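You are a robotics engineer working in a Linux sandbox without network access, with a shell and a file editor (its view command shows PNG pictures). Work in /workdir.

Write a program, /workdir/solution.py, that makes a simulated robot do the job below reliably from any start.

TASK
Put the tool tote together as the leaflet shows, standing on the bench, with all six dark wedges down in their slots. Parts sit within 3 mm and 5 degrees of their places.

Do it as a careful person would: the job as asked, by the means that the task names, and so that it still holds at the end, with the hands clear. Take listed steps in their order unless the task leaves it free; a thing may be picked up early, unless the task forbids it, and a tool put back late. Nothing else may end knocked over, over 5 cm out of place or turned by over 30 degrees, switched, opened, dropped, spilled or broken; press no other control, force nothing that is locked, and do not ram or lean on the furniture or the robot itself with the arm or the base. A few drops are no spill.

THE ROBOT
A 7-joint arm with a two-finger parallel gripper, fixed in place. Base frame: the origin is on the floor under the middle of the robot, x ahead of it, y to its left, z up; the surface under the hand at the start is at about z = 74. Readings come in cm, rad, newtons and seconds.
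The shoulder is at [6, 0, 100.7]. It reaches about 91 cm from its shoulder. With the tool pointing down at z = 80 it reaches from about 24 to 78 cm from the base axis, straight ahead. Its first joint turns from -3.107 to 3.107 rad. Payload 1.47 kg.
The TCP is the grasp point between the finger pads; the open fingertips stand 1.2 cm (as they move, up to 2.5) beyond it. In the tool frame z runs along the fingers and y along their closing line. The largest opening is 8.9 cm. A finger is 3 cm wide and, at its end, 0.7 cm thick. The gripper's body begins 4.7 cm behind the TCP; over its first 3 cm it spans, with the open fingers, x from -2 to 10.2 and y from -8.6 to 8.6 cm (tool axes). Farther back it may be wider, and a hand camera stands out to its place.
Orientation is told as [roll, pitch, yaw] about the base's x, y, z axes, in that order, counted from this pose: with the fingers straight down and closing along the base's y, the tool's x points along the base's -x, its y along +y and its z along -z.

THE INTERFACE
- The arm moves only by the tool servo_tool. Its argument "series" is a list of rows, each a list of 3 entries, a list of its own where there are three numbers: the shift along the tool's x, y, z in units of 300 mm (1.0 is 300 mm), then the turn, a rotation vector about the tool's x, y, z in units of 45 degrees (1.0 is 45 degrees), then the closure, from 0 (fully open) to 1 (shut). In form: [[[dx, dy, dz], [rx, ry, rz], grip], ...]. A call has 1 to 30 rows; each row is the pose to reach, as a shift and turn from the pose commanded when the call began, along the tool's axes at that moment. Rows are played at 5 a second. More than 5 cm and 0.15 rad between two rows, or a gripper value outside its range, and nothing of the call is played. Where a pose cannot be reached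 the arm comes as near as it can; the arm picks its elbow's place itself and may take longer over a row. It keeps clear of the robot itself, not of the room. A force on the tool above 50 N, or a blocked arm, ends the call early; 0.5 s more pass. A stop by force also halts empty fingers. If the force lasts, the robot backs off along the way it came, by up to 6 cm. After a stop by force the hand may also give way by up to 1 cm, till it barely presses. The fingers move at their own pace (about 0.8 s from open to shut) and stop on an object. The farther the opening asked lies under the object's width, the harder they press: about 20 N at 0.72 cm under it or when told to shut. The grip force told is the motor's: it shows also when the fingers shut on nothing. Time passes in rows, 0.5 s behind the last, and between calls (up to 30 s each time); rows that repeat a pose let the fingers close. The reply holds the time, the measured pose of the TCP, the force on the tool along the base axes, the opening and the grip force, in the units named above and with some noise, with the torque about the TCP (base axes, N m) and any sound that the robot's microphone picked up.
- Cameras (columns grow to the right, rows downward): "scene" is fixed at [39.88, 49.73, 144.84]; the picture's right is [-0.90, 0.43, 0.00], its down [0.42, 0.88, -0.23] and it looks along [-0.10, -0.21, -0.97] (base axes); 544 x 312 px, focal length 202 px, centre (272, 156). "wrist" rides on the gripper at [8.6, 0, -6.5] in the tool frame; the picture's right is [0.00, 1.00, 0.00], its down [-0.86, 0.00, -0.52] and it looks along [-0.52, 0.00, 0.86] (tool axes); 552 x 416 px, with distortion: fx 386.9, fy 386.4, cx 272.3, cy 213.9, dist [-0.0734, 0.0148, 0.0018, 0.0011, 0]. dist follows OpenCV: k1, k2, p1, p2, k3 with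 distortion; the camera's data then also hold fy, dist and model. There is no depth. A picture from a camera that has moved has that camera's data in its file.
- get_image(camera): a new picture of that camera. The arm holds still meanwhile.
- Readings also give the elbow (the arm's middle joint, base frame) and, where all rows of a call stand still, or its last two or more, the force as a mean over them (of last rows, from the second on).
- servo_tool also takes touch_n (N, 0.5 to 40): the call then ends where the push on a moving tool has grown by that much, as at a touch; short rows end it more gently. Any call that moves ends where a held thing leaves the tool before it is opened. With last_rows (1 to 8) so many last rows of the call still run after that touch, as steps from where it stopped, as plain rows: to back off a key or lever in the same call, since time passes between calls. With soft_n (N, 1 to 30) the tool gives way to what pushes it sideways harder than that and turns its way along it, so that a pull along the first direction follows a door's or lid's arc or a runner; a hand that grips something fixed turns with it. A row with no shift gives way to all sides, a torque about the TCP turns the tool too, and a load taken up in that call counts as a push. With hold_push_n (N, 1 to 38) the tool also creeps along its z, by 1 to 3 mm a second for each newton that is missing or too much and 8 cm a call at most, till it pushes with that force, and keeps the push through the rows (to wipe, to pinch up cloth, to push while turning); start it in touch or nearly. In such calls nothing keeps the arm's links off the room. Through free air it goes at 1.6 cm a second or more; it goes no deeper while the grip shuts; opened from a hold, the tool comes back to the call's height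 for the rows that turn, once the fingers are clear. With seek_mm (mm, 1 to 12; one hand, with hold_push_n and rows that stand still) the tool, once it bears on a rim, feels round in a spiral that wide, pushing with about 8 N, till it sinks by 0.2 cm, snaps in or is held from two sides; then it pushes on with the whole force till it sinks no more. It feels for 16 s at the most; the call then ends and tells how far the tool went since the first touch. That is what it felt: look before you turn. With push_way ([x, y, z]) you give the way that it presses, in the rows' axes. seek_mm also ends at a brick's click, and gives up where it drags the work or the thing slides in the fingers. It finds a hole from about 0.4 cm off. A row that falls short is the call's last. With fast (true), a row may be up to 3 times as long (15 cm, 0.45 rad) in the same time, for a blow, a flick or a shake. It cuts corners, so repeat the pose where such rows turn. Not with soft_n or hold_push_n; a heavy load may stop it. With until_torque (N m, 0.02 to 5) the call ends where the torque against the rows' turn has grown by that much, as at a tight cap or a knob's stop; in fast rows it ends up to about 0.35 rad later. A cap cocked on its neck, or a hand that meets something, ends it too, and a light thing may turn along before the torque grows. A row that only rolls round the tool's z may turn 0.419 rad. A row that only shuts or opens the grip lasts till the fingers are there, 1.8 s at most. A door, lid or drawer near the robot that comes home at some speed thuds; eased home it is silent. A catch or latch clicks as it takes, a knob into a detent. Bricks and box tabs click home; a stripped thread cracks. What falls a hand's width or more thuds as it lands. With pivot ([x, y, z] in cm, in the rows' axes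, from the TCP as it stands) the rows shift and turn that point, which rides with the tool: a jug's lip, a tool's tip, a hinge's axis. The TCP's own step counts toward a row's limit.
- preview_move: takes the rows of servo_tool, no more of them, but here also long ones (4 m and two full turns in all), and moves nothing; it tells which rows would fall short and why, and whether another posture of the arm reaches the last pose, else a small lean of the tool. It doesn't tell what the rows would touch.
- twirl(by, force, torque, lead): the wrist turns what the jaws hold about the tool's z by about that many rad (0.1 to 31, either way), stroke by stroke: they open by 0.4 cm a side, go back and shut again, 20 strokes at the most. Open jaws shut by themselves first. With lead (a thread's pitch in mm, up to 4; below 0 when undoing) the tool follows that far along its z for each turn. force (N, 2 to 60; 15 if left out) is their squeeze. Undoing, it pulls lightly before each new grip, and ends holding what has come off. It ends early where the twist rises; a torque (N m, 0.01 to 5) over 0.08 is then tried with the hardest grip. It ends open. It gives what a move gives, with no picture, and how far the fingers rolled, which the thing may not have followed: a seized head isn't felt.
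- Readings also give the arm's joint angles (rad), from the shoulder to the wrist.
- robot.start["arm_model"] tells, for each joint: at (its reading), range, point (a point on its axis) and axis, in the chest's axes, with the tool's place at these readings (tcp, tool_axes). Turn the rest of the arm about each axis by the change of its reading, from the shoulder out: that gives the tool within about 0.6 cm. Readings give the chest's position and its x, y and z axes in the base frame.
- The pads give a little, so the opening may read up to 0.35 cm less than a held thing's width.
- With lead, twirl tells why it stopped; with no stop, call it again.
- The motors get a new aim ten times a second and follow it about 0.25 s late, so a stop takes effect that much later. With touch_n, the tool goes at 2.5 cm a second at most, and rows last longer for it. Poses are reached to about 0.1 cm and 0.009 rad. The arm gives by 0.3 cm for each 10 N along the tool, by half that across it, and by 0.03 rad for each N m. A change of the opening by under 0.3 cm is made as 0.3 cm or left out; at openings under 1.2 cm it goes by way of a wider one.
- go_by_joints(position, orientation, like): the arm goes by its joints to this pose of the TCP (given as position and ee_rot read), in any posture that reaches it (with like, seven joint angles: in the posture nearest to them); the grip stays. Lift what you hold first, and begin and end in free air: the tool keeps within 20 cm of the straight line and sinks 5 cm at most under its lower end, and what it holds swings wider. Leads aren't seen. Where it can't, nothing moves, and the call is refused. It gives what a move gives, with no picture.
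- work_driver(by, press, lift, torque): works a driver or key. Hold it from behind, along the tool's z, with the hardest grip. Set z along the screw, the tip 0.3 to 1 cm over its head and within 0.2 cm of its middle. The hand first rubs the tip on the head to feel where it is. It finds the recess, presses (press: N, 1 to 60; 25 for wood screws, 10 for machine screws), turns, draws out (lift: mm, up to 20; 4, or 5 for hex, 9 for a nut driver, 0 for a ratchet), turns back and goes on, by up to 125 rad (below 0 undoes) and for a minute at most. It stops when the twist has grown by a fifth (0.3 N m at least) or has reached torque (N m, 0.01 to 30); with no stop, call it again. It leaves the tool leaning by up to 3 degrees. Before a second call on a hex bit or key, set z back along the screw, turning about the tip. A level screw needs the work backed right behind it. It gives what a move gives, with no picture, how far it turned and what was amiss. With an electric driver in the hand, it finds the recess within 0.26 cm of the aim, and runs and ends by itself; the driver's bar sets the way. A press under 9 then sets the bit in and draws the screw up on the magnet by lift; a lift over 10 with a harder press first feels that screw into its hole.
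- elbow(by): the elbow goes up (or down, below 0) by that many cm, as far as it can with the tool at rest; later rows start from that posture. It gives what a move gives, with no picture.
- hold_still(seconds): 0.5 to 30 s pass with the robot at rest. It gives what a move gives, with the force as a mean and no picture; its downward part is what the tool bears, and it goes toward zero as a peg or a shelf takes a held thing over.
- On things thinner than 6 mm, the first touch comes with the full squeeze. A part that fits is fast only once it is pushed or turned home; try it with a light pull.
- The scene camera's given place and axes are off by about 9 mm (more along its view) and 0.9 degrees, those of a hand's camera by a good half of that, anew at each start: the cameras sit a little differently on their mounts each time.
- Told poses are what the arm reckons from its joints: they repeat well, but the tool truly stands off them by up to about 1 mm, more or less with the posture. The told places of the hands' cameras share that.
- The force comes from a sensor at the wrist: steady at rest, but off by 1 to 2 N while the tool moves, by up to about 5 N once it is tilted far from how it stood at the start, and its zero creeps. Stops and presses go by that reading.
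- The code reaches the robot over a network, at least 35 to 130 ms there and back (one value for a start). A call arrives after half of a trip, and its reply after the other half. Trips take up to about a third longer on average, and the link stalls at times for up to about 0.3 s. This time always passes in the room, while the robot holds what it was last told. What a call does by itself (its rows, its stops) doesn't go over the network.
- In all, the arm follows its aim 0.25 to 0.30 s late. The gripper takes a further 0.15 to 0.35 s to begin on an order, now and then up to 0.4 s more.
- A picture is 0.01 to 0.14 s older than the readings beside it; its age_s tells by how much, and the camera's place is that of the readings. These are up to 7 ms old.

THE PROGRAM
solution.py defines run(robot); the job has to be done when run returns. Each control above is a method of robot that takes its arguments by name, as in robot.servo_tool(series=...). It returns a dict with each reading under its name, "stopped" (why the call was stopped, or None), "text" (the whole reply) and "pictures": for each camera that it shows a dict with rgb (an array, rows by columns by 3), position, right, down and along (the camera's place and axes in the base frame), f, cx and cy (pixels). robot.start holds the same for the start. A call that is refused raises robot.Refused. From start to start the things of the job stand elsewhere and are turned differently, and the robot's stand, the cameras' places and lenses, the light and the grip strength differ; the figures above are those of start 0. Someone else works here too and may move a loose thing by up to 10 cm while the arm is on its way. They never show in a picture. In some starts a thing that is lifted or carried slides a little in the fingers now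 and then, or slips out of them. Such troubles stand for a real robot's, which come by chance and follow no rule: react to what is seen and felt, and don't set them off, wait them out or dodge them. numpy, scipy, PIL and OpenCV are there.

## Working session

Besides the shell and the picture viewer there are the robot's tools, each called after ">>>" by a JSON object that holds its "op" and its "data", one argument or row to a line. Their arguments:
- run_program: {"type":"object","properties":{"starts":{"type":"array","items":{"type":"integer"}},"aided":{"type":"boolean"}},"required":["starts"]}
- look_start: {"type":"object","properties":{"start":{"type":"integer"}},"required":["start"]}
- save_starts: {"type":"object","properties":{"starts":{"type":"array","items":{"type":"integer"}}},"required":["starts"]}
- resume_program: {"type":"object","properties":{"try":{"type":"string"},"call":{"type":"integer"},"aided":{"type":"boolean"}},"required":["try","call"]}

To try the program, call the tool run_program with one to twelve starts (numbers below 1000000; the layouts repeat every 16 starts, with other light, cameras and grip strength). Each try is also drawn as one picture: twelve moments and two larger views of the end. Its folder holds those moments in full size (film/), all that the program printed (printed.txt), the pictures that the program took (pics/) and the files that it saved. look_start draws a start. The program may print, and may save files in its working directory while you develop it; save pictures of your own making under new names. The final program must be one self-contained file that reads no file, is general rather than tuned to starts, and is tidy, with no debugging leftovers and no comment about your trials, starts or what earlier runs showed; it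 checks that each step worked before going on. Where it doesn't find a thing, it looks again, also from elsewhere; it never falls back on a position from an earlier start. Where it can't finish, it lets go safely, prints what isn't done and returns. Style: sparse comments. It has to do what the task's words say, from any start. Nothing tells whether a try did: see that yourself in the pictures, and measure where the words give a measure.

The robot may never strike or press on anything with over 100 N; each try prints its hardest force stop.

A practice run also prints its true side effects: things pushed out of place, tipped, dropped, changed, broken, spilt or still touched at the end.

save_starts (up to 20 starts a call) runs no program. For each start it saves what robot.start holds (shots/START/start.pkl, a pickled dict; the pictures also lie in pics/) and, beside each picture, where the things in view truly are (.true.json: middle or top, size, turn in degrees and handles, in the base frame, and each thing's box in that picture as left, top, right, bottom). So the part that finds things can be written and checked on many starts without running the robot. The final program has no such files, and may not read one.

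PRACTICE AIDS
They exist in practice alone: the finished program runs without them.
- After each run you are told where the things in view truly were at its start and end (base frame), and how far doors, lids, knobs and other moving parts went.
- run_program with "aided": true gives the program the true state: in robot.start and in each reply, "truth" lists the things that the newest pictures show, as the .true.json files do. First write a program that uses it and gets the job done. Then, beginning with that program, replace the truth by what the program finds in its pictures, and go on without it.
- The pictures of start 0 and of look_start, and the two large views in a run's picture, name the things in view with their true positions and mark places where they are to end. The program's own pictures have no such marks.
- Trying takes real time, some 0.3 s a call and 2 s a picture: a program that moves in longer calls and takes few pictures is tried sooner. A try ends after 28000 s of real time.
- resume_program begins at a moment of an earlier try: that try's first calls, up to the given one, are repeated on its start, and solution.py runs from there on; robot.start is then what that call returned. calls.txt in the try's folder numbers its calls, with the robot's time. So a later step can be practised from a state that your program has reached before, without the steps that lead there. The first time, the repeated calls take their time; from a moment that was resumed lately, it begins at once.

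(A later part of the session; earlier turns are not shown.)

```bash
cd /workdir; cat src/50_plan.py
```

```text
# ---------------------------------------------------------------- planning

HOVER, SPARE = 6.0, 1.4
FIXTURES = (STAND, LEAFLET)


class Seat:
    """Where a part belongs in the bottom's frame, and the straight way in.

    way points back out. gates are the depths still to go at which the part has to enter something.
    leads are the points of the part that enter first; each follows a host, the seat of another part.
    short is the depth at which the fingers let go: a wedge drops the last bit, the bar is pushed.
    A board goes into its grooves heel first, with its toe higher by rise.
    """

    def __init__(self, step, shape, T, way, aside, start, gates, leads, hosts=()):
        self.step, self.shape, self.T, self.way, self.aside, self.start = step, shape, T, way, aside, start
        self.gates, self.leads, self.hosts = gates, np.array(leads, float), hosts
        self.steepest = {WEDGE: 0.7, END: 0.3}.get(shape, 0.05)
        self.short = {WEDGE: 0.7, HANDLE: 2.6}.get(shape, 0.0)
        self.rise = {SIDE: 1.0, DIVIDER: 0.6}.get(shape, 0.0)
        self.thing, self.misses, self.stance = None, 0, np.eye(4)
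        if self.rise:
            heel, toe = self.leads
            along = unit(toe - heel)
            self.stance = shift(0.15 * along) @ spin_about(heel, self.rise / norm(toe - heel) * np.cross(along, Z))


def leaflet_steps():
    signs = (1, -1)

    def place(x, y, z, quarters):
        return shift(x, y, z) @ spin(quarters * QUARTER * Z)

    ends = [Seat(0, END, place(10.7 * s, 0, 0, s + 1), s * X, Z, 5.8, [4.0], [(0.7, 2.6 * t, 3.3) for t in signs])
            for s in signs]
    wedges = [Seat(1, WEDGE, place(12.085 * s, 2.6 * t, 1.8, s - 1), Z, s * X, 3.0, [2.2], [(0, 0, 0)])
              for s in signs for t in signs]
    sides = [Seat(2, SIDE, place(0, 5.6 * t, 2.6, t + 1), Z, t * Y, 11.0, [9.85],
                  [(-10.45 * s * t, 0, 0) for s in signs], ends) for t in signs]
    dividers = [Seat(3, DIVIDER, place(3.4 * s, 0, 4, s), Z, -s * X, 4.9, [4.0],
                     [(5.35 * s * t, 0, 0) for t in signs], sides) for s in signs]
    handle = Seat(4, HANDLE, shift(0, 0, 13.4), X, Z, 26.4, [25.4, 4.0], [(10.7 * s, 0, 0.8) for s in signs], ends)
    keys = [Seat(5, WEDGE, place(12.085 * s, 0, 12.8, s - 1), Z, s * X, 4.2, [2.2], [(0, 0, 0)], [handle])
            for s in signs]
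    return [ends, wedges, sides, dividers, [handle], keys]


def distance_between(a, b):
    return a.shape.gap(b.shape, inv(a.T) @ b.T, 15)


def tilts(poses):
    return np.arccos(np.clip(-poses[..., 2, 2], -1, 1))


def usable(poses, widths, level, steepest=1.1):
    """Which tool poses are steep enough and clear of the bench."""
    good, widths = tilts(poses) < steepest, np.broadcast_to(widths, len(poses))
    for width in np.unique(widths):
        points = np.concatenate([solid.hull for opening in (width, width + SPARE) for solid in hand(opening)])
        some = good & (widths == width)
        good[some] = (poses[some, 2, :3] @ points.T).min(1) + poses[some, 2, 3] > level + 0.17
    return good


@functools.lru_cache(None)
def clear_grips(step):
    """Which grips leave room between the hand and the parts that are in place by this step."""
    steps = leaflet_steps()
    seat = steps[step][0]
    parts = [Thing(BOTTOM, np.eye(4))] + [other for seats in steps[:step + 1] for other in seats if other is not seat]
    grasps = grasps_of(seat.shape)
    clear = tilts(seat.T @ grasps.G) < seat.steepest
    for i in np.nonzero(clear & (seat.shape is not HANDLE))[0]:
        home, width = shift(seat.short * seat.way) @ seat.T @ grasps.G[i], grasps.width[i]
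        stages = [(home, width), (home, width + SPARE), (home @ shift(0, 0, -3), width + SPARE),
                  (shift((seat.start - seat.short) * seat.way) @ home, width)]
        clear[i] = all(hand_gap(part.shape, inv(T) @ part.T, opening, 0.3) > 0.2
                       for T, opening in stages for part in parts)
    return clear


def working_poses():
    """The farthest poses of the hand round the tote, in the bottom's frame."""
    poses = [shift(15.4, y, 12) @ spin(0.26 * Y) for y in (2.6, -2.6)] + [shift(13.5, 0, 24), shift(19, 0, 16.5)]
    return np.array([spin((turn + np.pi) * Z) @ T @ spin(np.pi * Z) @ DOWN for turn in (0, np.pi) for T in poses])


class Plan:
    """Take the thing, seen as `twin`, at `grip` in its frame; hold it by G; bring it to `goal`."""

    def __init__(self, thing, twin, G, width, goal, cost, blockers, skew=np.eye(4)):
        self.thing, self.twin, self.G, self.width, self.goal = thing, twin, G, width, goal
        self.cost, self.blockers, self.grip = cost + 1.5 * len(blockers), blockers, G @ skew


class Planner(Lookout):
    def __init__(self, robot):
        super().__init__(robot)
        self.steps, self.site, self.skyline, self.bumps = leaflet_steps(), None, None, []

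    def loose(self, shape=None):
        return [thing for thing in self.things if thing not in self.tote()
                and thing.shape not in FIXTURES and shape in (None, thing.shape)]

    def open_seats(self, shape=None):
        """The empty seats of the first step that has any."""
        steps = ([seat for seat in step if not seat.thing and shape in (None, seat.shape)] for step in self.steps)
        return next(filter(None, steps), [])

    def tote_to_be(self):
        site = self.bottom.T if self.site is None else self.site
        return [Thing(BOTTOM, site)] + [Thing(seat.shape, site @ seat.T) for step in self.steps[:3] for seat in step]

    def place_of(self, seat, left=0.0):
        """The seat's pose as its hosts really stand, with a depth left to go."""
        T = self.bottom.T @ seat.T
        if seat.hosts and all(host.thing for host in seat.hosts):
            drawn = carry(T, seat.leads)
            real = np.array([carry(host.thing.T @ inv(host.T) @ seat.T, lead)
                             for host, lead in zip(seat.hosts, seat.leads)])
            turn = np.cross(unit(drawn[-1] - drawn[0]), unit(real[-1] - real[0]))
            T = shift(real.mean(0)) @ spin(turn) @ shift(-drawn.mean(0)) @ T
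        return T @ shift(left * seat.way @ seat.T[:3, :3])

    def way_out(self, seat):
        return self.bottom.T[:3, :3] @ seat.way

    def approach(self, seat):
        """Where a part waits before it goes in."""
        aside = self.bottom.T[:3, :3] @ seat.aside * {WEDGE: 1.6, END: 2.2}.get(seat.shape, 0.5)
        return shift(aside) @ self.place_of(seat, seat.start)

    def depth_left(self, seat, T):
        mark = seat.leads.mean(0) if seat.shape is END else seat.shape.middle
        return (carry(inv(self.place_of(seat)) @ T, mark) - mark) @ (seat.way @ seat.T[:3, :3])

    def astray(self, seat, T):
        """How far the leads of a part at T are off their way."""
        on_way = self.place_of(seat, self.depth_left(seat, T))
        return min(norm(carry(T @ twin, seat.leads) - carry(on_way, seat.leads)).max() for twin in seat.shape.twins)

    def in_holes(self, seat, T):
        """For each end, whether a bar at T is in its hole."""
        holes = carry(inv(T) @ self.place_of(seat), seat.leads) - HANDLE.middle
        return (np.abs(holes) < (14.6, 0.8, 0.8)).all(1)

    def engaged(self, seat, T):
        """Whether a part at T has entered the seat, if only by a little."""
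        if seat.shape is HANDLE:
            return self.in_holes(seat, T).any()
        return -4 < self.depth_left(seat, T) < seat.gates[0] - 0.1 and self.astray(seat, T) < 0.5

    def workable(self, poses, widths, steepest=1.1, backs=(HOVER, 0)):
        """Which tool poses are usable and within reach, as is the way back from them."""
        good = usable(poses, widths, self.level, steepest)
        good &= self.beyond_fence(poses[:, :3, 3] - 55 * poses[:, :3, 2]) < 4  # the elbow swings out where the hand leans
        for back in backs:
            if good.any():
                q, reached = self.arm.solve(poses[good] @ shift(0, 0, -back))
                links = self.arm.links(q)
                clear = (links[..., 2] > np.maximum(self.skyline(links), self.level + 9)).all(1)
                good[good] = reached & (clear | (tilts(poses[good]) < 0.35))
        return good

    def hindrances(self, poses, width, fixed):
        """The loose things in the way of the open hand at these poses, or None if a fixed thing is."""
        found, fixtures = set(), [thing for thing in self.things if thing.shape in FIXTURES]
        for T in poses:
            def near(things, gap):
                return {t for t in things if hand_gap(t.shape, inv(T) @ t.T, width + SPARE, 0.5) < gap}

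            if (self.beyond_fence(carry(T, hand(width + SPARE)[1].hull)).max() > 10
                    or near(fixed, 0.15) or near(fixtures, 0.45)):
                return None
            found |= near(set(self.loose()) - set(fixed), 0.45)
        return found

    def in_the_way_of(self, grip, width, fixed):
        """The same for the way to a grip. One at which the fingers have met something twice is not tried again."""
        if sum(norm((T - grip)[:3, 3]) < 2 and norm(rotvec(inv(T) @ grip)) < 0.35 for T in self.bumps) < 2:
            return self.hindrances([grip @ shift(0, 0, -back) for back in (0, 2, 4, HOVER)], width, fixed)

    def burden(self, thing):
        """The loose things that lie or lean on this one."""
        return {other for other in self.loose() if other.middle[2] > thing.middle[2] + 0.2
                and abs(other.T[2, 2]) < 0.999 and thing.shape.gap(other.shape, inv(thing.T) @ other.T, 0.3) < 0.2}

    def swept(self, shape, poses, gap=0.8):
        """The things other than the tote that a part would meet at these poses."""
        return {thing for thing in self.things if thing not in self.tote()
                and any(shape.gap(thing.shape, inv(T) @ thing.T, gap + 0.1) < gap for T in poses)}

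    def grip_costs(self, shape, T):
        """Steep, broad grips over the middle are the best."""
        grasps = grasps_of(shape)
        poses = T @ grasps.G
        lever = norm((poses[:, :3, 3] + 1.5 * poses[:, :3, 2] - carry(T, shape.middle))[:, :2])
        hard_to_see = 0.9 * np.abs(grasps.G[:, 0, 1]) if shape is WEDGE else 0
        variety = self.unrest * self.dice.random(len(poses))  # so that a plan that fails is not made again and again
        return tilts(poses) + 0.12 * lever - 0.7 * np.log(grasps.area) + hard_to_see + variety

    def stroke_from(self, seat, tool):
        """How far the fingers can carry the bar from here before they come up to an end."""
        along = (tool[..., :3, 3] - self.place_of(seat)[:3, 3]) @ self.way_out(seat)
        return along - np.where(along > 11, 13.45, -7.95)

    def strokes(self, seat, left, homes):
        """For each grip on the bar, the depth that is left at the end of its stroke."""
        way = self.way_out(seat)
        along = (homes[:, :3, 3] - self.place_of(seat)[:3, 3]) @ way
        until = np.maximum(seat.short, left - self.stroke_from(seat, shift(left * way) @ homes))
        sees_tip = (homes[:, :3, 0] @ way < -0.9) & (np.abs(along + 7.5) < 0.8)
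        for gate in seat.gates:
            if left > gate - 0.3:
                until = np.where(sees_tip, until, np.maximum(until, gate + 0.6))
        return until

    def seat_grips(self, seat, left):
        """The grips that suit the seat, best first: index, cost and the depth that they leave."""
        grasps, place = grasps_of(seat.shape), self.place_of(seat)
        homes, way = place @ grasps.G, self.way_out(seat)
        until = self.strokes(seat, left, homes) if seat.shape is HANDLE else np.full(len(homes), seat.short)
        good = clear_grips(seat.step) & ((until == seat.short) | (until < min(left, seat.gates[0]) - 2))
        for depth, backs in (np.full(len(homes), left), (1.5, 0)), (until, (HOVER, 0)):
            poses = homes[good]
            poses[:, :3, 3] += np.outer(depth[good], way)
            good[good] = self.workable(poses, grasps.width[good], backs=backs)
        costs = self.grip_costs(seat.shape, place) + until
        if seat.shape is HANDLE:
            costs -= homes[:, :3, 0] @ way  # better with the tote in view
        return sorted(((i, costs[i], until[i]) for i in np.nonzero(good)[0]), key=lambda row: row[1])

    def plan_fitting(self, seat, things, left):
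        """The best way to bring one of these things to the seat, or None."""
        grasps, rows = grasps_of(seat.shape), self.seat_grips(seat, left)
        swept = self.swept(seat.shape, [self.place_of(seat, depth) for depth in np.linspace(0, left + 0.6, 12)])
        if not rows or (seat.shape is HANDLE and swept - set(self.loose())):
            return None
        index, swept, options = np.array([row[0] for row in rows]), swept & set(self.loose()), []
        homes = self.place_of(seat) @ grasps.G[index]
        fixed = [part for part in self.tote() if seat.shape is HANDLE or (part.seat and part.seat.step > seat.step)]

        @functools.lru_cache(None)
        def at_seat(i, until):
            poses = [self.place_of(seat, depth) @ grasps.G[i] for depth in np.linspace(until, left, 4)]
            return self.hindrances(poses + [poses[0] @ shift(0, 0, -back) for back in (2, 4)], grasps.width[i], fixed)

        for thing, twin in itertools.product(things, seat.shape.twins):
            poses = thing.T @ twin @ grasps.G[index]
            far = 0.015 * norm(thing.middle - self.place_of(seat)[:3, 3])
            if left == seat.start or norm(rotvec(inv(self.place_of(seat)) @ thing.T @ twin)) < 1:
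                options += [(rows[k][1] + tilts(poses[k]) + far + 0.15 * self.arm.swing(poses[k], homes[k]), k, thing, twin)
                            for k in np.nonzero(self.workable(poses, grasps.width[index], 0.8))[0]]
        best = None
        for cost, k, thing, twin in sorted(options, key=lambda option: option[0]):
            if best and cost > best.cost - 0.2:
                break
            i, _, until = rows[k]
            G, width, there = grasps.G[i], grasps.width[i], at_seat(i, until)
            here = None if there is None else self.in_the_way_of(thing.T @ twin @ G, width, [thing, *self.tote()])
            if here is not None:
                plan = Plan(thing, twin, G, width, until, cost, (here | there | swept | self.burden(thing)) - {thing})
                best = plan if best is None or plan.cost < best.cost else best
        return best

    def stays_at_hand(self, shape, T, grips):
        """Whether a thing at T can be taken by one of these grips when the tote is built."""
        grasps, fixed = grasps_of(shape), self.tote_to_be()
        poses = np.concatenate([T @ twin @ grasps.G[grips] for twin in shape.twins])
        widths = np.tile(grasps.width[grips], len(shape.twins))
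        return any(self.in_the_way_of(poses[k], widths[k] + 1, fixed) is not None
                   for k in np.nonzero(self.workable(poses, widths))[0])

    def free_spots(self, thing, rest):
        """Poses on the bench with room round them, clear of the work on the tote, and their costs."""
        reach, shape = 18 if self.open_seats(END) else 15, thing.shape
        taken = [other.corners for other in self.things if other is not thing]
        taken.append(carry(self.tote_to_be()[0].T, box(-reach, reach, -7.5, 7.5, 0, 0)))
        bench = Chart.covered([self.outline])
        room = Chart(np.minimum(Chart.distances(Chart.covered(taken)).values, 3 * Chart.distances(1 - bench).values))
        grid = Chart.SPOTS[::3, ::3][bench[::3, ::3] > 0]
        awkward = np.maximum(0, np.abs(norm(grid - self.arm.shoulder[:2]) - 48) - 12)
        far = 0.02 * norm(grid - thing.middle[:2]) + 0.01 * norm(grid - self.bottom.middle[:2])
        skin, rows = np.r_[shape.hull, shape.skin[::len(shape.skin) // 40]], []
        for turn in np.linspace(0, 2 * np.pi, 24 if shape.radius > 8 else 12, endpoint=False):
            T = shift(0, 0, self.level) @ spin(turn * Z) @ self.square @ rest
            least = room(grid[:, None] + carry(T, skin)[:, :2]).min(1)
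            costs = far + 0.1 * awkward + 0.5 * np.maximum(0, 5 - least) + self.unrest * self.dice.random(len(grid))
            costs[least < 1.5] = np.inf
            for _ in range(12):
                k = costs.argmin()
                rows += [(shift(*grid[k], 0) @ T, costs[k])] if costs[k] < np.inf else []
                costs[norm(grid - grid[k]) < 7] = np.inf
        return np.array([T for T, _ in rows]).reshape(-1, 4, 4), np.array([cost for _, cost in rows])

    def resting_places(self, thing, rests, steepest, margin):
        """The free places for a thing: their poses, the cost of going on from each, and of each grip there.

        A thing that has fallen over may need several moves, with a new grip for each, to reach its seat.
        """
        shape, grasps, tables = thing.shape, grasps_of(thing.shape), []
        relief = self.relief([other for other in self.things if other is not thing] + self.tote_to_be(), margin)
        for rest in rests:
            spots, costs = self.free_spots(thing, rest)
            for twin in shape.twins if len(spots) else ():
                grips = np.nonzero(usable(rest @ twin @ grasps.G, grasps.width, -0.02, steepest))[0]
                _, samples, family = np.unique(grasps.family[grips], return_index=True, return_inverse=True)
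                good = np.zeros((len(spots), len(samples)), bool)
                for k, i in enumerate(grips[samples]):
                    skin = hand_skin(grasps.width[i] + SPARE)
                    skin = underside(carry(rest @ twin @ grasps.G[i], np.r_[skin, skin - HOVER * Z]), 1.3)
                    skin = carry(inv(rest), skin) @ spots[:, :3, :3].transpose(0, 2, 1) + spots[:, None, :3, 3]
                    good[:, k] = (skin[..., 2] > relief(skin)).all(1)
                at, by = np.nonzero(good)
                tried = grips[samples[by]]
                good[at, by] = self.workable(spots[at] @ twin @ grasps.G[tried], grasps.width[tried])
                table = np.where(good[:, family], self.grip_costs(shape, rest @ twin)[grips] + 2, np.inf)
                tables.append((rest, spots @ twin, costs, grips, table.astype(np.float32)))
        to_seat = np.full(len(grasps.G), 30.0)
        for i, cost, _ in (row for seat in self.open_seats(shape) for row in self.seat_grips(seat, seat.start)):
            to_seat[i] = min(to_seat[i], cost + 2)
        to_seat[tilts(grasps.G) > 0.75] = np.inf
        for _ in range(4):
            onward = [np.min([(table + to_seat[grips]).min(1, initial=99) for other, _, _, grips, table in tables
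                              if other is rest], 0) + costs for rest, _, costs, _, _ in tables]
            for (_, _, _, grips, table), ahead in zip(tables, onward):
                to_seat[grips] = np.minimum(to_seat[grips], (table + ahead[:, None]).min(0))
        return [(spots, ahead, grips, table) for (_, spots, _, grips, table), ahead in zip(tables, onward)]

    def best_spot(self, thing, G, width, spots, costs):
        """The cheapest of these spots at which the thing can be set down by this grip, and its cost; or None."""
        order = np.argsort(costs)[:min(30, (costs < 99).sum())]
        for k in order[self.workable(spots[order] @ G, width)]:
            if self.in_the_way_of(spots[k] @ G, width, self.tote()) in (set(), {thing}):
                return spots[k], costs[k]

    def plan_moving(self, thing, staying):
        """The best way to set a thing down elsewhere, on its way to a seat, while some others stay; or None."""
        shape, grasps, best = thing.shape, grasps_of(thing.shape), None
        for rests, steepest, margin in (shape.rests[:1], 0.3, 1.5), (shape.rests, 1.1, 1.0), (shape.rests, 1.1, 0.5):
            if steepest < 1 and abs(thing.T[2, 2]) < 0.97:
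                continue
            places, ahead = self.resting_places(thing, rests, steepest, margin), np.full(len(grasps.G), np.inf)
            for _, onward, grips, table in places:
                ahead[grips] = np.minimum(ahead[grips], (table + onward[:, None]).min(0))
            costs, tried = ahead + self.grip_costs(shape, thing.T), collections.Counter()
            for angle in 0, 0.2, -0.2, 0.4, -0.4:
                skew, index = spin_about(1.5 * Z, angle * X), np.argsort(costs)[:(costs < 99).sum()]
                for i in index[self.workable(thing.T @ grasps.G[index] @ skew, grasps.width[index])]:
                    G, width, penalty = grasps.G[i], grasps.width[i], 8 * abs(angle)
                    tried[angle, grasps.family[i]] += 1
                    if (best and costs[i] + penalty > best.cost - 0.3) or tried[angle, grasps.family[i]] > 8:
                        continue
                    here = self.in_the_way_of(thing.T @ G @ skew, width, [thing, *staying, *self.tote()])
                    there = here is not None and self.best_spot(thing, G, width, *map(np.concatenate, zip(*(
                        (spots, onward + table[:, grips == i].min(1, initial=99)) for spots, onward, grips, table in places))))
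                    if there:
                        plan = Plan(thing, np.eye(4), G, width, there[0], costs[i] - ahead[i] + there[1] + penalty,
                                    here | self.burden(thing), skew)
                        best = plan if best is None or plan.cost < best.cost else best
            if best and best.cost < 34:
                break
        return best

    def spot_for_held(self):
        """A free pose on the bench for what is held, with the grip as it is, or None."""
        thing, G, below = self.held, inv(self.hold), levelled(self.held.T, self.level)
        if (thing.T[2, 2] > 0.99 and Chart(Chart.covered([self.outline]))(below[:3, 3])
                and all(thing.shape.gap(other.shape, inv(below) @ other.T, 0.6) > 0.5
                        for other in self.things if other is not thing)
                and self.best_spot(thing, G, self.width, below[None], np.zeros(1))):
            return below
        for rest, twin in itertools.product(thing.shape.rests, thing.shape.twins):
            if tilts(rest @ twin @ G) < 1.1:
                spots, costs = self.free_spots(thing, rest @ twin)
                found = self.best_spot(thing, G, self.width, spots,
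                                       costs + [0.2 * self.arm.swing(self.arm.T, T @ G) for T in spots])
                if found:
                    return found[0]

    def plan_dragging(self, thing):
        """Two tool poses between which the shut fingertips can drag a thing out by its top, or None."""
        shape, others = thing.shape, [other for other in self.things if other is not thing]
        top, tips = thing.middle + np.outer(np.arange(10, 0, -0.05), Z), hand(0)[0].hull
        top = top[shape.inside(carry(inv(thing.T), top)).argmax()]

        def gaps(step):
            return [min(shape.gap(other.shape, inv(shift(k * step) @ thing.T) @ other.T, 5) for other in others)
                    for k in (0, 0.2, 0.4, 0.7, 1)]

        inside = Chart.distances(1 - Chart.covered([self.outline]))
        steps = [5 * carry(spin(turn * Z), X) for turn in np.linspace(0, 2 * np.pi, 16, endpoint=False)]
        steps = sorted(steps, key=lambda step: -sum(gaps(step)) - min(5, inside(top + step)) - 3 * self.unrest * self.dice.random())
        for step in (step for step in steps if min(gaps(step)) > gaps(step)[0] - 0.3 and inside(top + step) > 0):
            for lean, side, turn in itertools.product((0, 0.3, 0.6), (0, 0.8, -0.8), np.arange(12) * np.pi / 6):
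                T = spin(lean * np.cross(Z, carry(spin(side * Z), unit(step)))) @ spin(turn * Z) @ DOWN
                T = shift(top - carry(T, 2.4 * Z) * [1, 1, 0] - carry(T, tips)[:, 2].min() * Z) @ T
                poses = np.array([T @ shift(0, 0, -4), T, shift(step / 2) @ T, shift(step) @ T])
                if self.workable(poses, 0, backs=(0,)).all() and all(
                        hand_gap(other.shape, inv(P) @ other.T, 0, 0.5) > 0.3 for P in poses for other in others):
                    return poses[[1, 3]]

    def good_sites(self, sites, margin):
        """Yields those poses of the bottom at which all the work is within reach and clear of the fixtures."""
        for some in np.array_split(sites, len(sites) // 100 + 1):
            poses = some[:, None] @ working_poses()
            poses[..., :3, 3] += margin * unit((poses[..., :3, 3] - self.arm.shoulder) * [1, 1, 0])
            reached = self.arm.solve(poses)[1].reshape(len(some), 2, -1)
            for site in some[reached[..., :3].all((1, 2)) & reached[..., 3].any(1)]:
                ends = [site @ shift(left * seat.way) @ seat.T for seat in self.steps[0] for left in (0, 3, 6)]
                hands = [site @ T @ shift(0, 0, k) for T in working_poses() for k in (0, 5)]
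                if (not self.swept(END, ends, 0.3 + margin) - set(self.loose())
                        and self.hindrances(hands, 2.4, []) is not None):
                    yield site

    def plan_sliding(self, hemmed=()):
        """The best way to slide the bottom to a good site, well away from the things that it hems in; or None."""
        bottom, grasps, best = self.bottom, grasps_of(BOTTOM), None
        steps = np.arange(-13.5, 14, 1.5)
        moves = np.array(list(itertools.product(steps, steps, np.linspace(-0.6, 0.6, 13))))
        moves = moves[np.argsort(norm(moves * [1, 1, 12]))]
        sites = (bottom.T @ shift(x, y, 0) @ spin(turn * Z) for x, y, turn in moves)
        sites = np.array([T for T in sites if all(BOTTOM.gap(t.shape, inv(T) @ t.T, 5) > 4 for t in hemmed)])
        grips = sorted(np.nonzero((tilts(grasps.G) < 0.3) & (grasps.area > 2.5))[0], key=lambda i: tilts(grasps.G[i]))
        for site in itertools.islice(self.good_sites(sites, 2.0), 25):
            path, cost = line(bottom.T, site, 1.5), 0.2 * BOTTOM.apart(site, bottom.T)
            swept = self.swept(BOTTOM, path)
            for i in grips if swept <= set(self.loose()) - set(hemmed) else ():
                G, width = grasps.G[i], grasps.width[i]
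                if self.workable(np.array([bottom.T, site]) @ G, width).all():
                    here = self.in_the_way_of(bottom.T @ G, width, [bottom, *hemmed])
                    there = self.hindrances([T @ G for T in path], width, hemmed)
                    if here is not None and there is not None:
                        plan = Plan(bottom, np.eye(4), G, width, site, cost, here | there | swept)
                        best = plan if best is None or plan.cost < best.cost else best
                        break
        return best
```

```bash
cd /workdir; cat src/60_job.py
```

```text
# ---------------------------------------------------------------- handling

# Offsets to try in turn where a part does not enter: the way it can slide in the fingers, and square to that.
NUDGES = 0.06 * np.array([(0, 0), (0, 0), (1, 0), (-1, 0), (0, 0.8), (0, -0.8), (2, 0), (-2, 0),
                          (0, 0), (3, 0), (-3, 0), (1, 0.8), (-1, -0.8), (1, -0.8), (-1, 0.8)])
LAG = np.repeat([0.1, 0.009], 3)


class Handler(Planner):
    """Takes things, sets them down and fits them."""

    def __init__(self, robot):
        super().__init__(robot)
        self.entered, self.fallen, self.taken_hold = None, False, None

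    def take(self, plan):
        """Grips the thing as planned, after a last look at it."""
        arm, thing = self.arm, plan.thing
        thing.T = thought = thing.T @ plan.twin
        self.travel(thing.T @ plan.grip @ shift(0, 0, -HOVER), plan.width + SPARE)
        self.look()
        if any(other.lost for other in self.things) or thing.shape.apart(thing.T, thought) > 0.8:
            raise Trouble('things have moved')
        grip = thing.T @ plan.grip
        if not self.go([grip @ shift(0, 0, -k) for k in (4.5, 3.5, 2.7, 2, 1.4, 0.9, 0.5, 0.2, 0)], touch_n=6):
            if norm(arm.T[:3, 3] - grip[:3, 3]) > 0.3:
                arm.move(grip @ shift(0, 0, -HOVER))
                self.bumps.append(grip)
                thing.lost = True
                raise Trouble('the fingers met something')
            arm.move(shift(0.1 * Z) @ arm.T)
        arm.set_opening(0)
        self.width = plan.width
        if not -0.5 < arm.opening - plan.width < 0.25:
            self.let_go()
            thing.lost = True
            raise Trouble(f'no grip on the {thing.shape.name}')
        self.held, self.fallen = thing, abs(thing.T[2, 2]) < 0.9
        self.hold = self.first_hold = between_pads(inv(arm.measured) @ thing.T, inv(plan.G))
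        self.look(just_taken=True)
        self.taken_hold = self.hold

    def let_go(self):
        arm, self.held = self.arm, None
        arm.set_opening(self.width + SPARE)
        arm.follow([arm.T @ shift(0, 0, -k) for k in (0.4, 1, 2, 3, 4.5, HOVER)])

    def creep(self, way, length, most):
        """Goes on by single millimetres till the push reaches `most`. Tells whether it went all the way."""
        rest = self.arm.force()
        for _ in range(max(1, round(length / 0.1))):
            if not self.go([shift(0.1 * way) @ self.arm.T] * 4) or (rest - self.arm.felt) @ way > most:
                return False
        return True

    def set_down(self, T):
        self.travel(shift(2.5 * Z) @ T @ inv(self.hold))
        self.look()
        over = shift(1.6 * Z) @ T @ inv(self.hold)
        self.go(line(self.arm.T, over, 0.4, 0.05) + line(over, shift(-1.1 * Z) @ over, 0.25), touch_n=4)
        self.creep(-Z, 2.5, 0.6)
        thing = self.held
        self.let_go()
        thing.T = T
        self.look()
        thing.lost |= thing.shape is SIDE and self.fallen and abs(T[2, 2]) > 0.9  # which face has the grooves shows best now

    def slide(self, T):
        """Slides the held bottom over the bench."""
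        self.go(line(self.arm.T, T @ inv(self.hold), 0.3), touch_n=8)
        self.let_go()
        self.look()

    def drag(self, thing):
        """Draws a thing that cannot be gripped into the open with the shut fingertips."""
        arm, poses = self.arm, self.plan_dragging(thing)
        if poses is None:
            raise Trouble(f'the {thing.shape.name} cannot be moved')
        self.travel(poses[0] @ shift(0, 0, -4), 0)
        self.go(line(arm.T, shift(0.4 * Z) @ poses[0], 0.4), touch_n=4)
        self.creep(-Z, 1.0, 3)
        step = shift(poses[1][:3, 3] - poses[0][:3, 3])
        self.go(line(arm.T, step @ arm.T, 0.3), touch_n=8)
        self.go(line(arm.T, arm.T @ shift(0, 0, -4)))
        thing.T, thing.lost = step @ thing.T, True

    def aim(self, seat, left):
        """Where the held part is to stand before a gate."""
        way, closing = self.way_out(seat), self.arm.T[:3, 1]
        sliding = unit(np.cross(way, Z if seat.shape is END else closing))
        main, other = NUDGES[seat.misses % len(NUDGES)] * (2.5 if seat.shape is WEDGE else 1)
        if seat.rise:
            main, other = 2 * other, main
        offset = main * sliding + other * np.cross(way, sliding) * (seat.shape is not END)
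        if seat.shape is SIDE:
            offset -= 0.02 * self.bottom.T[:3, :3] @ seat.aside  # the groove's inner wall guides it, the outer does not
        return shift(offset) @ self.place_of(seat, left) @ seat.stance

    def pivoting(self, seat, dip, swing=0.0):
        """A turn of the bar in its first hole."""
        hole = carry(self.place_of(seat), 10.7 * seat.way + 0.8 * Z)
        return spin_about(hole, dip * np.cross(self.way_out(seat), Z) + swing * Z)

    def confirm(self, seat):
        """Makes sure that the last look showed nothing against going on with the held part."""
        thing = self.held
        slid = seat.rise and thing.shape.apart(self.hold, self.taken_hold) > 1.3
        if slid and self.depth_left(seat, thing.T) < seat.start + seat.rise:
            self.withdraw(seat, seat.start + seat.rise)
        if self.bottom.lost or slid:
            raise Trouble(f'the {thing.shape.name} has slid in the fingers' if slid else 'the tote has moved')

    def align(self, seat, gate):
        """Brings the held part square before a gate. Returns how far it is from it.

        The servo comes to rest up to half a millimetre off, anew after each small detour;
        so it makes detours until the picture shows the part in line.
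        """
        arm, thing, R = self.arm, self.held, self.bottom.T[:3, :3]
        way, aside = R @ seat.way, R @ seat.aside
        leads = [-14 * seat.way + 0.8 * Z] if seat.shape is HANDLE else seat.leads
        across = np.eye(3) - np.outer(way, way) - (np.outer(Z, Z) if seat.shape is END else 0)
        slack = np.where(seat.aside, 1, 2 if seat.rise else 1) * (3 if seat.shape is WEDGE else 1)
        errors = [np.zeros(6)]
        for k in range(7):
            lag = np.clip(np.mean(errors[1:] or errors, 0), -LAG, LAG)
            goal = self.aim(seat, gate + 0.28) @ inv(self.hold) @ shift(-lag[:3]) @ spin(-lag[3:])
            if gate == seat.gates[0]:
                detour = shift(0.9 * way + 0.35 * (aside + np.cross(way, aside))) @ goal @ spin([0.025] * 3)
            else:
                detour = shift(0.4 * way) @ self.pivoting(seat, 0.025, 0.025) @ goal
            if seat.shape is END:
                goal = shift(0.2 * Z) @ goal
            back = shift(0.4 * way) @ arm.T
            self.go([back] + line(back, detour, 0.5) + [detour] + line(detour, goal, 0.4) + [goal])
            if seat.shape is END:
                self.creep(-Z, 0.7, 1.5)
            commanded, view = arm.T, self.look()
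            self.bottom.lost |= not self.tote_seen
            self.confirm(seat)
            off = inv(commanded) @ view.tool
            errors.append(np.r_[off[:3, 3], rotvec(off)])
            left = self.depth_left(seat, thing.T) - seat.rise / 2
            wanted = self.aim(seat, left)
            miss = carry(thing.T, leads) - carry(wanted, leads)
            if seat.shape is END:  # it stands on the bench, whatever height the picture suggests
                rays = carry(wanted, leads) - view.T[:3, 3]
                miss -= rays * miss[:, 2:] / rays[:, 2:]
            miss, skew = (np.abs(miss @ across @ R) / slack).max(), norm(rotvec(inv(wanted) @ thing.T)) / slack.min()
            if max(miss / 0.03, skew / 0.007) < 1 + 0.18 * k:
                break
        return left - gate

    def heel_and_toe(self, seat, gap):
        """Lowers a board's heel into its groove, moves it up to the groove's floor, and brings the toe in as well."""
        along = unit(np.subtract(*carry(self.held.T, seat.leads)) * [1, 1, 0])
        if not self.creep(-Z, gap + 0.6 * seat.rise, 1.2):
            return False
        self.creep(along, 0.3 if seat.shape is SIDE else 0.4, 1.0)
        if not self.creep(-Z, 0.9 * seat.rise, 1.5 if seat.shape is SIDE else 3):
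            return False
        T = self.held.T
        level = shift(-0.1 * along) @ T @ spin_about(seat.leads[1], -rotvec(seat.stance)) @ inv(T)
        return self.go(line(self.arm.T, level @ self.arm.T, 0.3, 0.015))

    def withdraw(self, seat, left):
        """Draws the held part straight back till its leads have this much left."""
        way, thing = self.way_out(seat), self.held
        depths = (carry(thing.T, seat.leads) - carry(self.place_of(seat), seat.leads)) @ way
        least = self.depth_left(seat, thing.T) if seat.shape is HANDLE else depths.min()
        self.go(line(self.arm.T, shift(max(0.2, left - least) * way) @ self.arm.T, 0.3), touch_n=12)

    def enter(self, seat, gate):
        thing = self.held
        for _ in range(4 if seat.rise else 7):
            gap = self.align(seat, gate)
            if seat.rise:
                free = self.heel_and_toe(seat, gap)
            else:
                depth, most = {END: (0.8, 6), WEDGE: (0.4, 5), HANDLE: (0.4, 2)}[seat.shape]
                free = self.creep(-self.way_out(seat), max(gap, 0) + depth, most)
            self.look()
            inside = gate - self.depth_left(seat, thing.T)
            if free and (inside > 0.08 and self.astray(seat, thing.T) < 0.35 if seat.rise else inside > 0.18):
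                seat.misses, self.entered = 0, thing
                return
            seat.misses += 1
            self.withdraw(seat, gate + 0.6)
        raise Trouble(f'the {seat.shape.name} does not enter')

    def pass_ledge(self, seat):
        """Brings a side past the tops of its grooves' outer walls, which begin lower than the inner ones."""
        arm, thing = self.arm, self.held
        for nudge in 0.03, 0.08, 0.05, 0.13:
            start = shift(-nudge * self.bottom.T[:3, :3] @ seat.aside) @ self.place_of(seat, 8.2) @ inv(thing.T) @ arm.T
            self.go(line(arm.T, start, 0.25, 0.02) + [start] + line(start, shift(-1.2 * Z) @ start, 0.2), touch_n=5)
            self.look()
            if self.astray(seat, thing.T) < 0.25 and self.depth_left(seat, thing.T) < 7.3:
                return
            self.withdraw(seat, 8.2)

    def advance(self, seat, left):
        """Slides the held part along its way till this much is left; draws it out again where it sticks."""
        arm, thing, stride, snags = self.arm, self.held, 2.0, 0
        way, now = self.way_out(seat), self.depth_left(seat, thing.T)
        while now > left + 0.15:
            if snags > 3 or self.bottom.lost or self.astray(seat, thing.T) > 0.45:
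                self.withdraw(seat, seat.start)
                self.entered = None
                raise Trouble(f'the {seat.shape.name} sticks')
            step, start = min(now - left, stride), self.place_of(seat, now) @ inv(self.hold) if snags else arm.T
            if not self.go(line(arm.T, start, 0.3) + line(start, shift(-step * way) @ start, 0.25), touch_n=7):
                self.go([shift(0.2 * way) @ arm.T] * 2)
            self.look()
            before, now = now, self.depth_left(seat, thing.T)
            stride, snags = (5.0, snags) if before - now > 0.5 * step else (1.0, snags + 1)

    def stir(self, T, way):
        """Frees a bar that binds by small moves across its way."""
        sides = 0 * Z, np.cross(way, Z), np.cross(Z, way), Z, -Z, 0 * Z
        self.go([shift(0.15 * side) @ T for side in sides for _ in range(2)] + [T])

    def feed(self, seat, left):
        """Carries the bar on through the first end till this much is left, or the fingers come up to an end.

        An end that it rubs leans over and binds it: so it goes tip down, and gives way to the hole's walls.
        """
        arm, bar, way = self.arm, self.held, self.way_out(seat)
        rest, ease, snags = arm.force(), np.zeros(3), 0
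        while True:
            now = self.depth_left(seat, bar.T)
            stride = min(3, now - left, self.stroke_from(seat, arm.T))
            if stride < 0.3:
                return
            if snags > 6 or self.bottom.lost:
                raise Trouble('the handle bar sticks')
            start, goal = (shift(ease) @ self.pivoting(seat, 0.03) @ self.place_of(seat, depth) @ inv(self.hold)
                           for depth in (now, now - stride))
            self.go(line(arm.T, start, 0.4) + line(start, goal, 0.25), touch_n=2.5)
            push = arm.force() - rest
            if abs(push[2]) > 1.5:
                ease = np.clip(ease + 0.02 * push[2] * Z, -0.15, 0.15)
            if push @ way > 1.5:
                self.stir(shift(0.5 * way) @ arm.T, way)
            self.look()
            snags += self.depth_left(seat, bar.T) > now - 0.5

    def thread(self, seat, left):
        """Brings the bar's tip through the second end. Where it catches, the end leans away and holds the push."""
        arm, way = self.arm, self.way_out(seat)
        self.withdraw(seat, seat.gates[1] + 0.6)
        self.enter(seat, seat.gates[1])
        rest = arm.force()
        for _ in range(round((self.depth_left(seat, self.held.T) - left) / 0.1)):
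            self.go([shift(-0.1 * way) @ arm.T] * 4)
            if (arm.felt - rest) @ way > 0.8:
                self.stir(arm.T, way)
                if (arm.felt - rest) @ way > 2:
                    break

    def insert(self, seat, until):
        thing = self.held
        if thing is not self.entered:
            for descend in False, True:
                self.travel(self.approach(seat) @ inv(self.hold), descend=descend)
                self.look()
                self.bottom.lost |= descend and not self.tote_seen
                self.confirm(seat)
            home = self.place_of(seat, until) @ inv(self.hold)
            if not self.arm.solve(home)[1][0] or any(
                    hand_gap(part.shape, inv(home) @ part.T, self.width + 1, 0.2) < -0.05 for part in self.tote()):
                raise Trouble(f'the {seat.shape.name} has slid in the fingers')
            self.enter(seat, seat.gates[0])
        way = self.way_out(seat)
        if seat.shape is HANDLE:
            self.feed(seat, max(until, seat.gates[1] + 0.7))
            if until < seat.gates[1] and self.depth_left(seat, thing.T) < seat.gates[1] + 1.2:
                self.thread(seat, until)
        elif seat.shape is WEDGE:
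            self.go(line(self.arm.T, shift((until + 0.3 - self.depth_left(seat, thing.T)) * Z) @ self.arm.T, 0.25),
                    touch_n=7)
            self.creep(-Z, until + 0.6, 2)
        else:
            if seat.shape is SIDE and self.depth_left(seat, thing.T) > 7.3:
                self.pass_ledge(seat)
            self.advance(seat, 0.3)
            self.creep(-way, 0.7, 5 if seat.shape is END else 2)
        self.leave(seat)

    def leave(self, seat):
        """Lets go of a part in its seat."""
        thing = self.held
        left = self.depth_left(seat, thing.T)
        self.let_go()
        self.check(seat, thing, [self.look()], left if seat.shape is HANDLE or (seat.shape is END and left > 0.5) else 0)

    def fit_in_seat(self, seat, thing, views, left):
        """Takes the thing to have this much depth left, unless the pictures clearly show otherwise."""
        shape, others = thing.shape, [other for other in self.things if other is not thing]
        expected, guided = self.place_of(seat, left), seat.way[2] > 0
        if shape is HANDLE:  # in one hole only, it hangs tip down or tail down
            guesses = [self.pivoting(seat, dip) @ expected for dip in (0.06, -0.09)]
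        else:
            guesses = [self.place_of(seat, depth) for depth in np.arange(0, min(seat.gates[-1], 4.5) + 0.3, 0.4)]
        fits = [Fit([Thing(shape, T)], views, others, GUIDED if guided else ANYHOW / 10, spans=NEAR)
                for T in [expected, *guesses]]
        for spread, spans in (ANYHOW / 10, NEAR), (ANYHOW, WIDE):
            fit = Fit([thing], views, others, spread, spans=spans)
            if not guided or shape.apart(fit.T, self.place_of(seat, self.depth_left(seat, fit.T))) > 0.8:
                fits.append(fit)
        fit, *rivals = (lengthwise(fit, views, others) if shape is HANDLE else fit for fit in fits)
        if seat.rise and fit.score > 0.5:  # a board's long edges fit as well a little higher
            rivals = [rival for rival in rivals if shape.apart(rival.T, fit.T) > 1.2]
        return best_of([fit] + [rival for rival in rivals if rival.merit > 1.35 * fit.merit + 3
                                and (shape is HANDLE or rival.score > fit.score + 0.1)])

    def check(self, seat, thing, views, left=0.0, felt_home=False):
        """Sees where a thing sits that should have this much depth left, and counts it in if it is home."""
        fit = self.fit_in_seat(seat, thing, views, left)
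        thing.T = fit.T
        if seat.shape is HANDLE and self.in_holes(seat, fit.T).all():
            thing.T = self.place_of(seat, self.depth_left(seat, fit.T))
            thing.T = Fit([thing], views, self.things, IN_HOLES, thing.T, NEAR).T
        thing.lost, seat.thing, thing.seat = fit.score < 0.27, None, None
        place, middle = self.place_of(seat), seat.shape.middle
        off = inv(place) @ thing.T
        miss = carry(off, middle) - middle
        if seat.way[2]:  # it cannot sink too far, and the hand tells its height better than a picture
            miss[2] -= np.clip(miss[2], -0.5, 0.3 * felt_home)
        if not thing.lost and norm(rotvec(off)) < 0.08 and norm(miss) < (0.15 if seat.shape is HANDLE else 0.25):
            thing.T, seat.thing, thing.seat = place @ levelled(off, 0), thing, seat

    def press(self, seat, wedge):
        """Pushes a wedge that stands proud down with the shut fingertips, and feels where it ends."""
        arm = self.arm
        grips = (self.place_of(seat) @ grasps_of(WEDGE).G[i] for i, _, _ in self.seat_grips(seat, seat.short))
        grip = next((T for T in grips if self.hindrances([shift(k * Z) @ T for k in (1, 3, 4.6)], 0, self.tote())
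                     in (set(), {wedge})), None)
        if grip is None:
            raise Trouble('a wedge is out of reach')
        over = shift(4.6 * Z) @ grip
        self.travel(over, 0)
        touched = not self.go(line(over, shift(0.4 * Z) @ grip, 0.15), touch_n=8)
        proud = max(0, hand(0)[0].gap(WEDGE, inv(arm.measured) @ self.place_of(seat)))
        self.go(line(arm.T, over) + line(over, over @ shift(0, 0, -2)), 4.0)
        wedge.T = self.place_of(seat, proud)
        self.check(seat, wedge, [self.look()], proud, touched and proud < 0.2)
        wedge.lost |= not touched and not seat.thing

    def pushing_pose(self, seat, left):
        """A tool pose with the shut fingertips against the bar's tail when it is home, free from this far back."""
        way, tips = self.way_out(seat), np.concatenate(finger_blocks(0, -0.05)[::2])
        for lean, quarters in itertools.product((0, 0.25, -0.25), (1, 3, 0, 2)):
            outward = unit((self.bottom.T[:3, 3] + 14 * way - self.arm.shoulder) * [1, 1, 0])
            T = spin(lean * np.cross(outward, Z)) @ spin((heading(way) + quarters * QUARTER) * Z) @ DOWN
            corners = carry(T, tips)
            touching = carry(T, 2.4 * Z) * (1 - np.abs(Z)) - way * (way @ carry(T, 2.4 * Z) - (corners @ way).min())
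            T = shift(carry(self.place_of(seat), 14 * seat.way + 0.35 * Z) - touching - corners[:, 2].min() * Z) @ T
            poses = np.array([shift(depth * way + rise * Z) @ T for depth, rise in ((0, 0), (left, 0), (left, 4))])
            if self.arm.solve(poses)[1].all() and self.room(poses[1], 0) > 0.2:
                return T
        raise Trouble('the handle bar is out of reach')

    def push(self, seat, bar):
        """Pushes the bar home by its tail with the shut fingers: held fast, it would bind in its two holes.

        The fingers may touch it some way before their outline does; each stroke narrows down by how much.
        """
        arm, left, early = self.arm, self.depth_left(seat, bar.T), 0.9
        home = inv(self.place_of(seat)) @ self.pushing_pose(seat, left + 1.5)
        self.travel(shift(4 * Z) @ self.place_of(seat, left + 1.5) @ home, 0)
        self.travel(self.place_of(seat, left + 1.5) @ home)
        reached = np.inf
        for _ in range(6):
            expected = max(0, min(left, reached - early))
            bar.T = self.place_of(seat, expected)
            self.check(seat, bar, [self.look()], expected)
            left = self.depth_left(seat, bar.T)
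            if left < 0.08 or bar.lost or self.bottom.lost or not self.in_holes(seat, bar.T).all():
                break
            seat.thing = bar.seat = None
            early = min(early, reached - left)
            self.go(line(arm.T, self.place_of(seat, early) @ home, 0.2), touch_n=2.5)
            reached = self.depth_left(seat, arm.measured @ inv(home))
            self.go(line(arm.T, shift(0.6 * self.way_out(seat)) @ arm.T, 0.3))
        seat.misses += not seat.thing
        self.go(line(arm.T, shift(4 * Z) @ arm.T))


# ---------------------------------------------------------------- the job

class Job(Handler):
    def __init__(self, robot):
        super().__init__(robot)
        self.put_aside, self.target = [], None

    def move_aside(self, thing, waiting=()):
        """Sets the thing down in a free place: upright, or else on a face from which it can be stood upright."""
        if thing.shape is HANDLE and len(self.tote()) > 2 and self.engaged(self.steps[4][0], thing.T):
            raise Trouble('the handle bar is in the way')
        plan = self.plan_moving(thing, waiting)
        if not plan and len(self.tote()) == 1 and distance_between(thing, self.bottom) < 3:
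            sliding = self.plan_sliding([thing])
            if sliding and not sliding.blockers & set(waiting):
                self.site = sliding.goal
                return self.carry_out(sliding, self.slide, [thing, *waiting])
        for other in set(waiting) & set(self.loose()) - {self.entered, *self.put_aside}:
            if not plan and distance_between(thing, other) < 8:
                self.put_aside.append(other)
                plan = self.plan_moving(other, self.loose())
        if not plan or plan.blockers & set(waiting):
            return self.drag(thing)
        self.carry_out(plan, self.set_down, waiting)

    def choose(self, seats):
        """The best of these seats to fill next, and a plan for it."""
        options = []
        for seat in seats:
            for seat.way in (X, -X) if seat.shape is HANDLE else (seat.way,):
                plan = self.plan_fitting(seat, self.loose(seat.shape), seat.start)
                options += [(plan, seat, seat.way)] if plan else []
        if not options:
            return seats[0], None
        plan, seat, seat.way = min(options, key=lambda option: option[0].cost)
        return seat, plan

    def prepare(self):
        """Makes one move that is better made before the ends stand. Tells whether there was any."""
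        if not list(self.good_sites(self.bottom.T[None], 0.5)):
            plan = self.plan_sliding()
            if plan:
                self.site = plan.goal
                self.carry_out(plan, self.slide)
                return True
        self.site = None
        for thing in self.loose():
            grips = np.argsort(self.grip_costs(thing.shape, thing.T))[:16]
            if (distance_between(thing, self.bottom) < 12 and thing.shape is not END and thing not in self.put_aside
                    and not self.stays_at_hand(thing.shape, thing.T, grips)):
                self.put_aside.append(thing)
                self.move_aside(thing)
                return True
        return False

    def carry_out(self, plan, then, waiting=()):
        """Takes the thing and goes on with it; but first clears away one thing that is in the way."""
        if plan.blockers:
            return self.move_aside(min(plan.blockers, key=lambda other: other.shape.radius), [plan.thing, *waiting])
        self.take(plan)
        then(plan.goal)

    def find_lost(self):
        """Finds a lost thing, and sees what else has been disturbed there. Tells whether any was lost."""
        thing = next((thing for thing in [self.bottom, *self.things] if thing.lost), None)
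        if thing:
            views = self.find_again(thing, [self.place_of(seat, left) for seat in self.open_seats(thing.shape)
                                            for left in np.arange(0, min(seat.gates[-1], 4), 0.8)])
            self.review(views)
            self.check_seats(views)
        return thing is not None

    def do_next(self):
        for _ in range(5):
            if not self.find_lost():
                break
        self.skyline = self.relief(self.things, 7)
        seats = self.open_seats()
        shape = seats[0].shape
        if not self.loose(shape):
            self.find_missing()
        if len(self.tote()) == 1 and self.prepare():
            return
        begun = [(seat, thing) for seat in seats for thing in self.loose(shape) if self.engaged(seat, thing.T)]
        seat, self.entered = begun[0] if begun else (None, None)
        if begun:
            if shape is HANDLE and self.depth_left(seat, self.entered.T) < 0:
                seat.way = -seat.way
            left = self.depth_left(seat, self.entered.T)
            if shape is WEDGE:
                return self.press(seat, self.entered)
            if shape is HANDLE and self.in_holes(seat, self.entered.T).all() and seat.misses % 4 < 3:
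                return self.push(seat, self.entered)
            plan = self.plan_fitting(seat, [self.entered], max(left, seat.gates[1]) if shape is HANDLE else left)
            seat.misses += not plan
        else:
            seat, plan = self.choose(seats)
        if plan:
            self.target = seat
            self.carry_out(plan, functools.partial(self.insert, seat))
        elif self.loose(shape) and self.seat_grips(seat, seat.start) and not begun:
            self.move_aside(min(self.loose(shape), key=lambda thing: -thing.T[2, 2]))
        else:
            raise Trouble(f'no {shape.name} can be brought to its place')

    def free_hand(self):
        """Leaves what is held in its seat if it has entered, else in a free place or right below."""
        thing, seat = self.held, self.target
        if thing is self.bottom:
            self.let_go()
        elif thing and seat and seat.shape is thing.shape and (thing is self.entered or self.engaged(seat, thing.T)):
            self.leave(seat)
        elif thing:
            self.look()
            if self.bottom.lost:
                self.find_tote_from_above()
            spot = self.spot_for_held()
            if spot is not None:
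                with contextlib.suppress(Trouble):
                    self.set_down(spot)
            if self.held:
                height = thing.corners[:, 2].min() - self.level
                self.go(line(self.arm.T, shift(-height * Z) @ self.arm.T, 0.3), touch_n=3)
                self.let_go()
                thing.lost = True

    def check_seats(self, views):
        """Reopens the seats whose parts are seen not to be in place. An end cannot leave its place once it is wedged."""
        wedges = [seat.thing for seat in self.steps[1] if seat.thing]
        for thing in self.tote() if self.tote_seen else ():
            wedged = thing.shape is END and any(norm(wedge.middle - thing.middle) < 10 for wedge in wedges)
            fit = Fit([thing], views, self.things, IN_PLAY, spans=(2, 2))
            if thing.seat and not wedged and fit.count > 25 and (fit.score < 0.5 or thing.shape is HANDLE):
                self.check(thing.seat, thing, views)

    def inspect(self):
        frame = self.facing(self.bottom.T)
        views = [view for v, azimuth in ((-9, 0.9), (-9, -1.9), (9, -0.9), (9, 1.9))
                 for view in self.view(carry(frame, (0, v, 19)), 24, heading(frame[:, 0]) + azimuth)]
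        self.track_tote(views)
        self.check_seats(views)
        self.find_lost()

    def assemble(self):
        most, idle, troubles = 1, 0, 0
        while self.open_seats() and idle < 24:
            try:
                self.free_hand()
                if troubles and troubles % 4 == 0:
                    troubles += 1
                    self.inspect()
                self.unrest = 0.3 * min(max(0, troubles - 1), 5)
                self.do_next()
                if not self.open_seats():
                    self.inspect()
            except (Trouble, self.arm.robot.Refused) as trouble:
                troubles += 1
                print(f'Trying again: {trouble}.')
            idle += 1
            if len(self.tote()) > most:
                most, idle, troubles, self.put_aside = len(self.tote()), 0, 0, []

    def stand_clear(self):
        self.free_hand()
        self.rise(self.level + 32)


def run(robot):
    job = Job(robot)
    for steps in (job.survey, job.assemble), (job.stand_clear,):
        try:
            for step in steps:
                step()
        except (Trouble, robot.Refused) as trouble:
            print(f'Stopped: {trouble}.')
    missing = [seat.shape.name for step in job.steps for seat in step if not seat.thing]
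    print('Not in place: ' + ', '.join(missing) if missing else 'The tote is assembled.')
```

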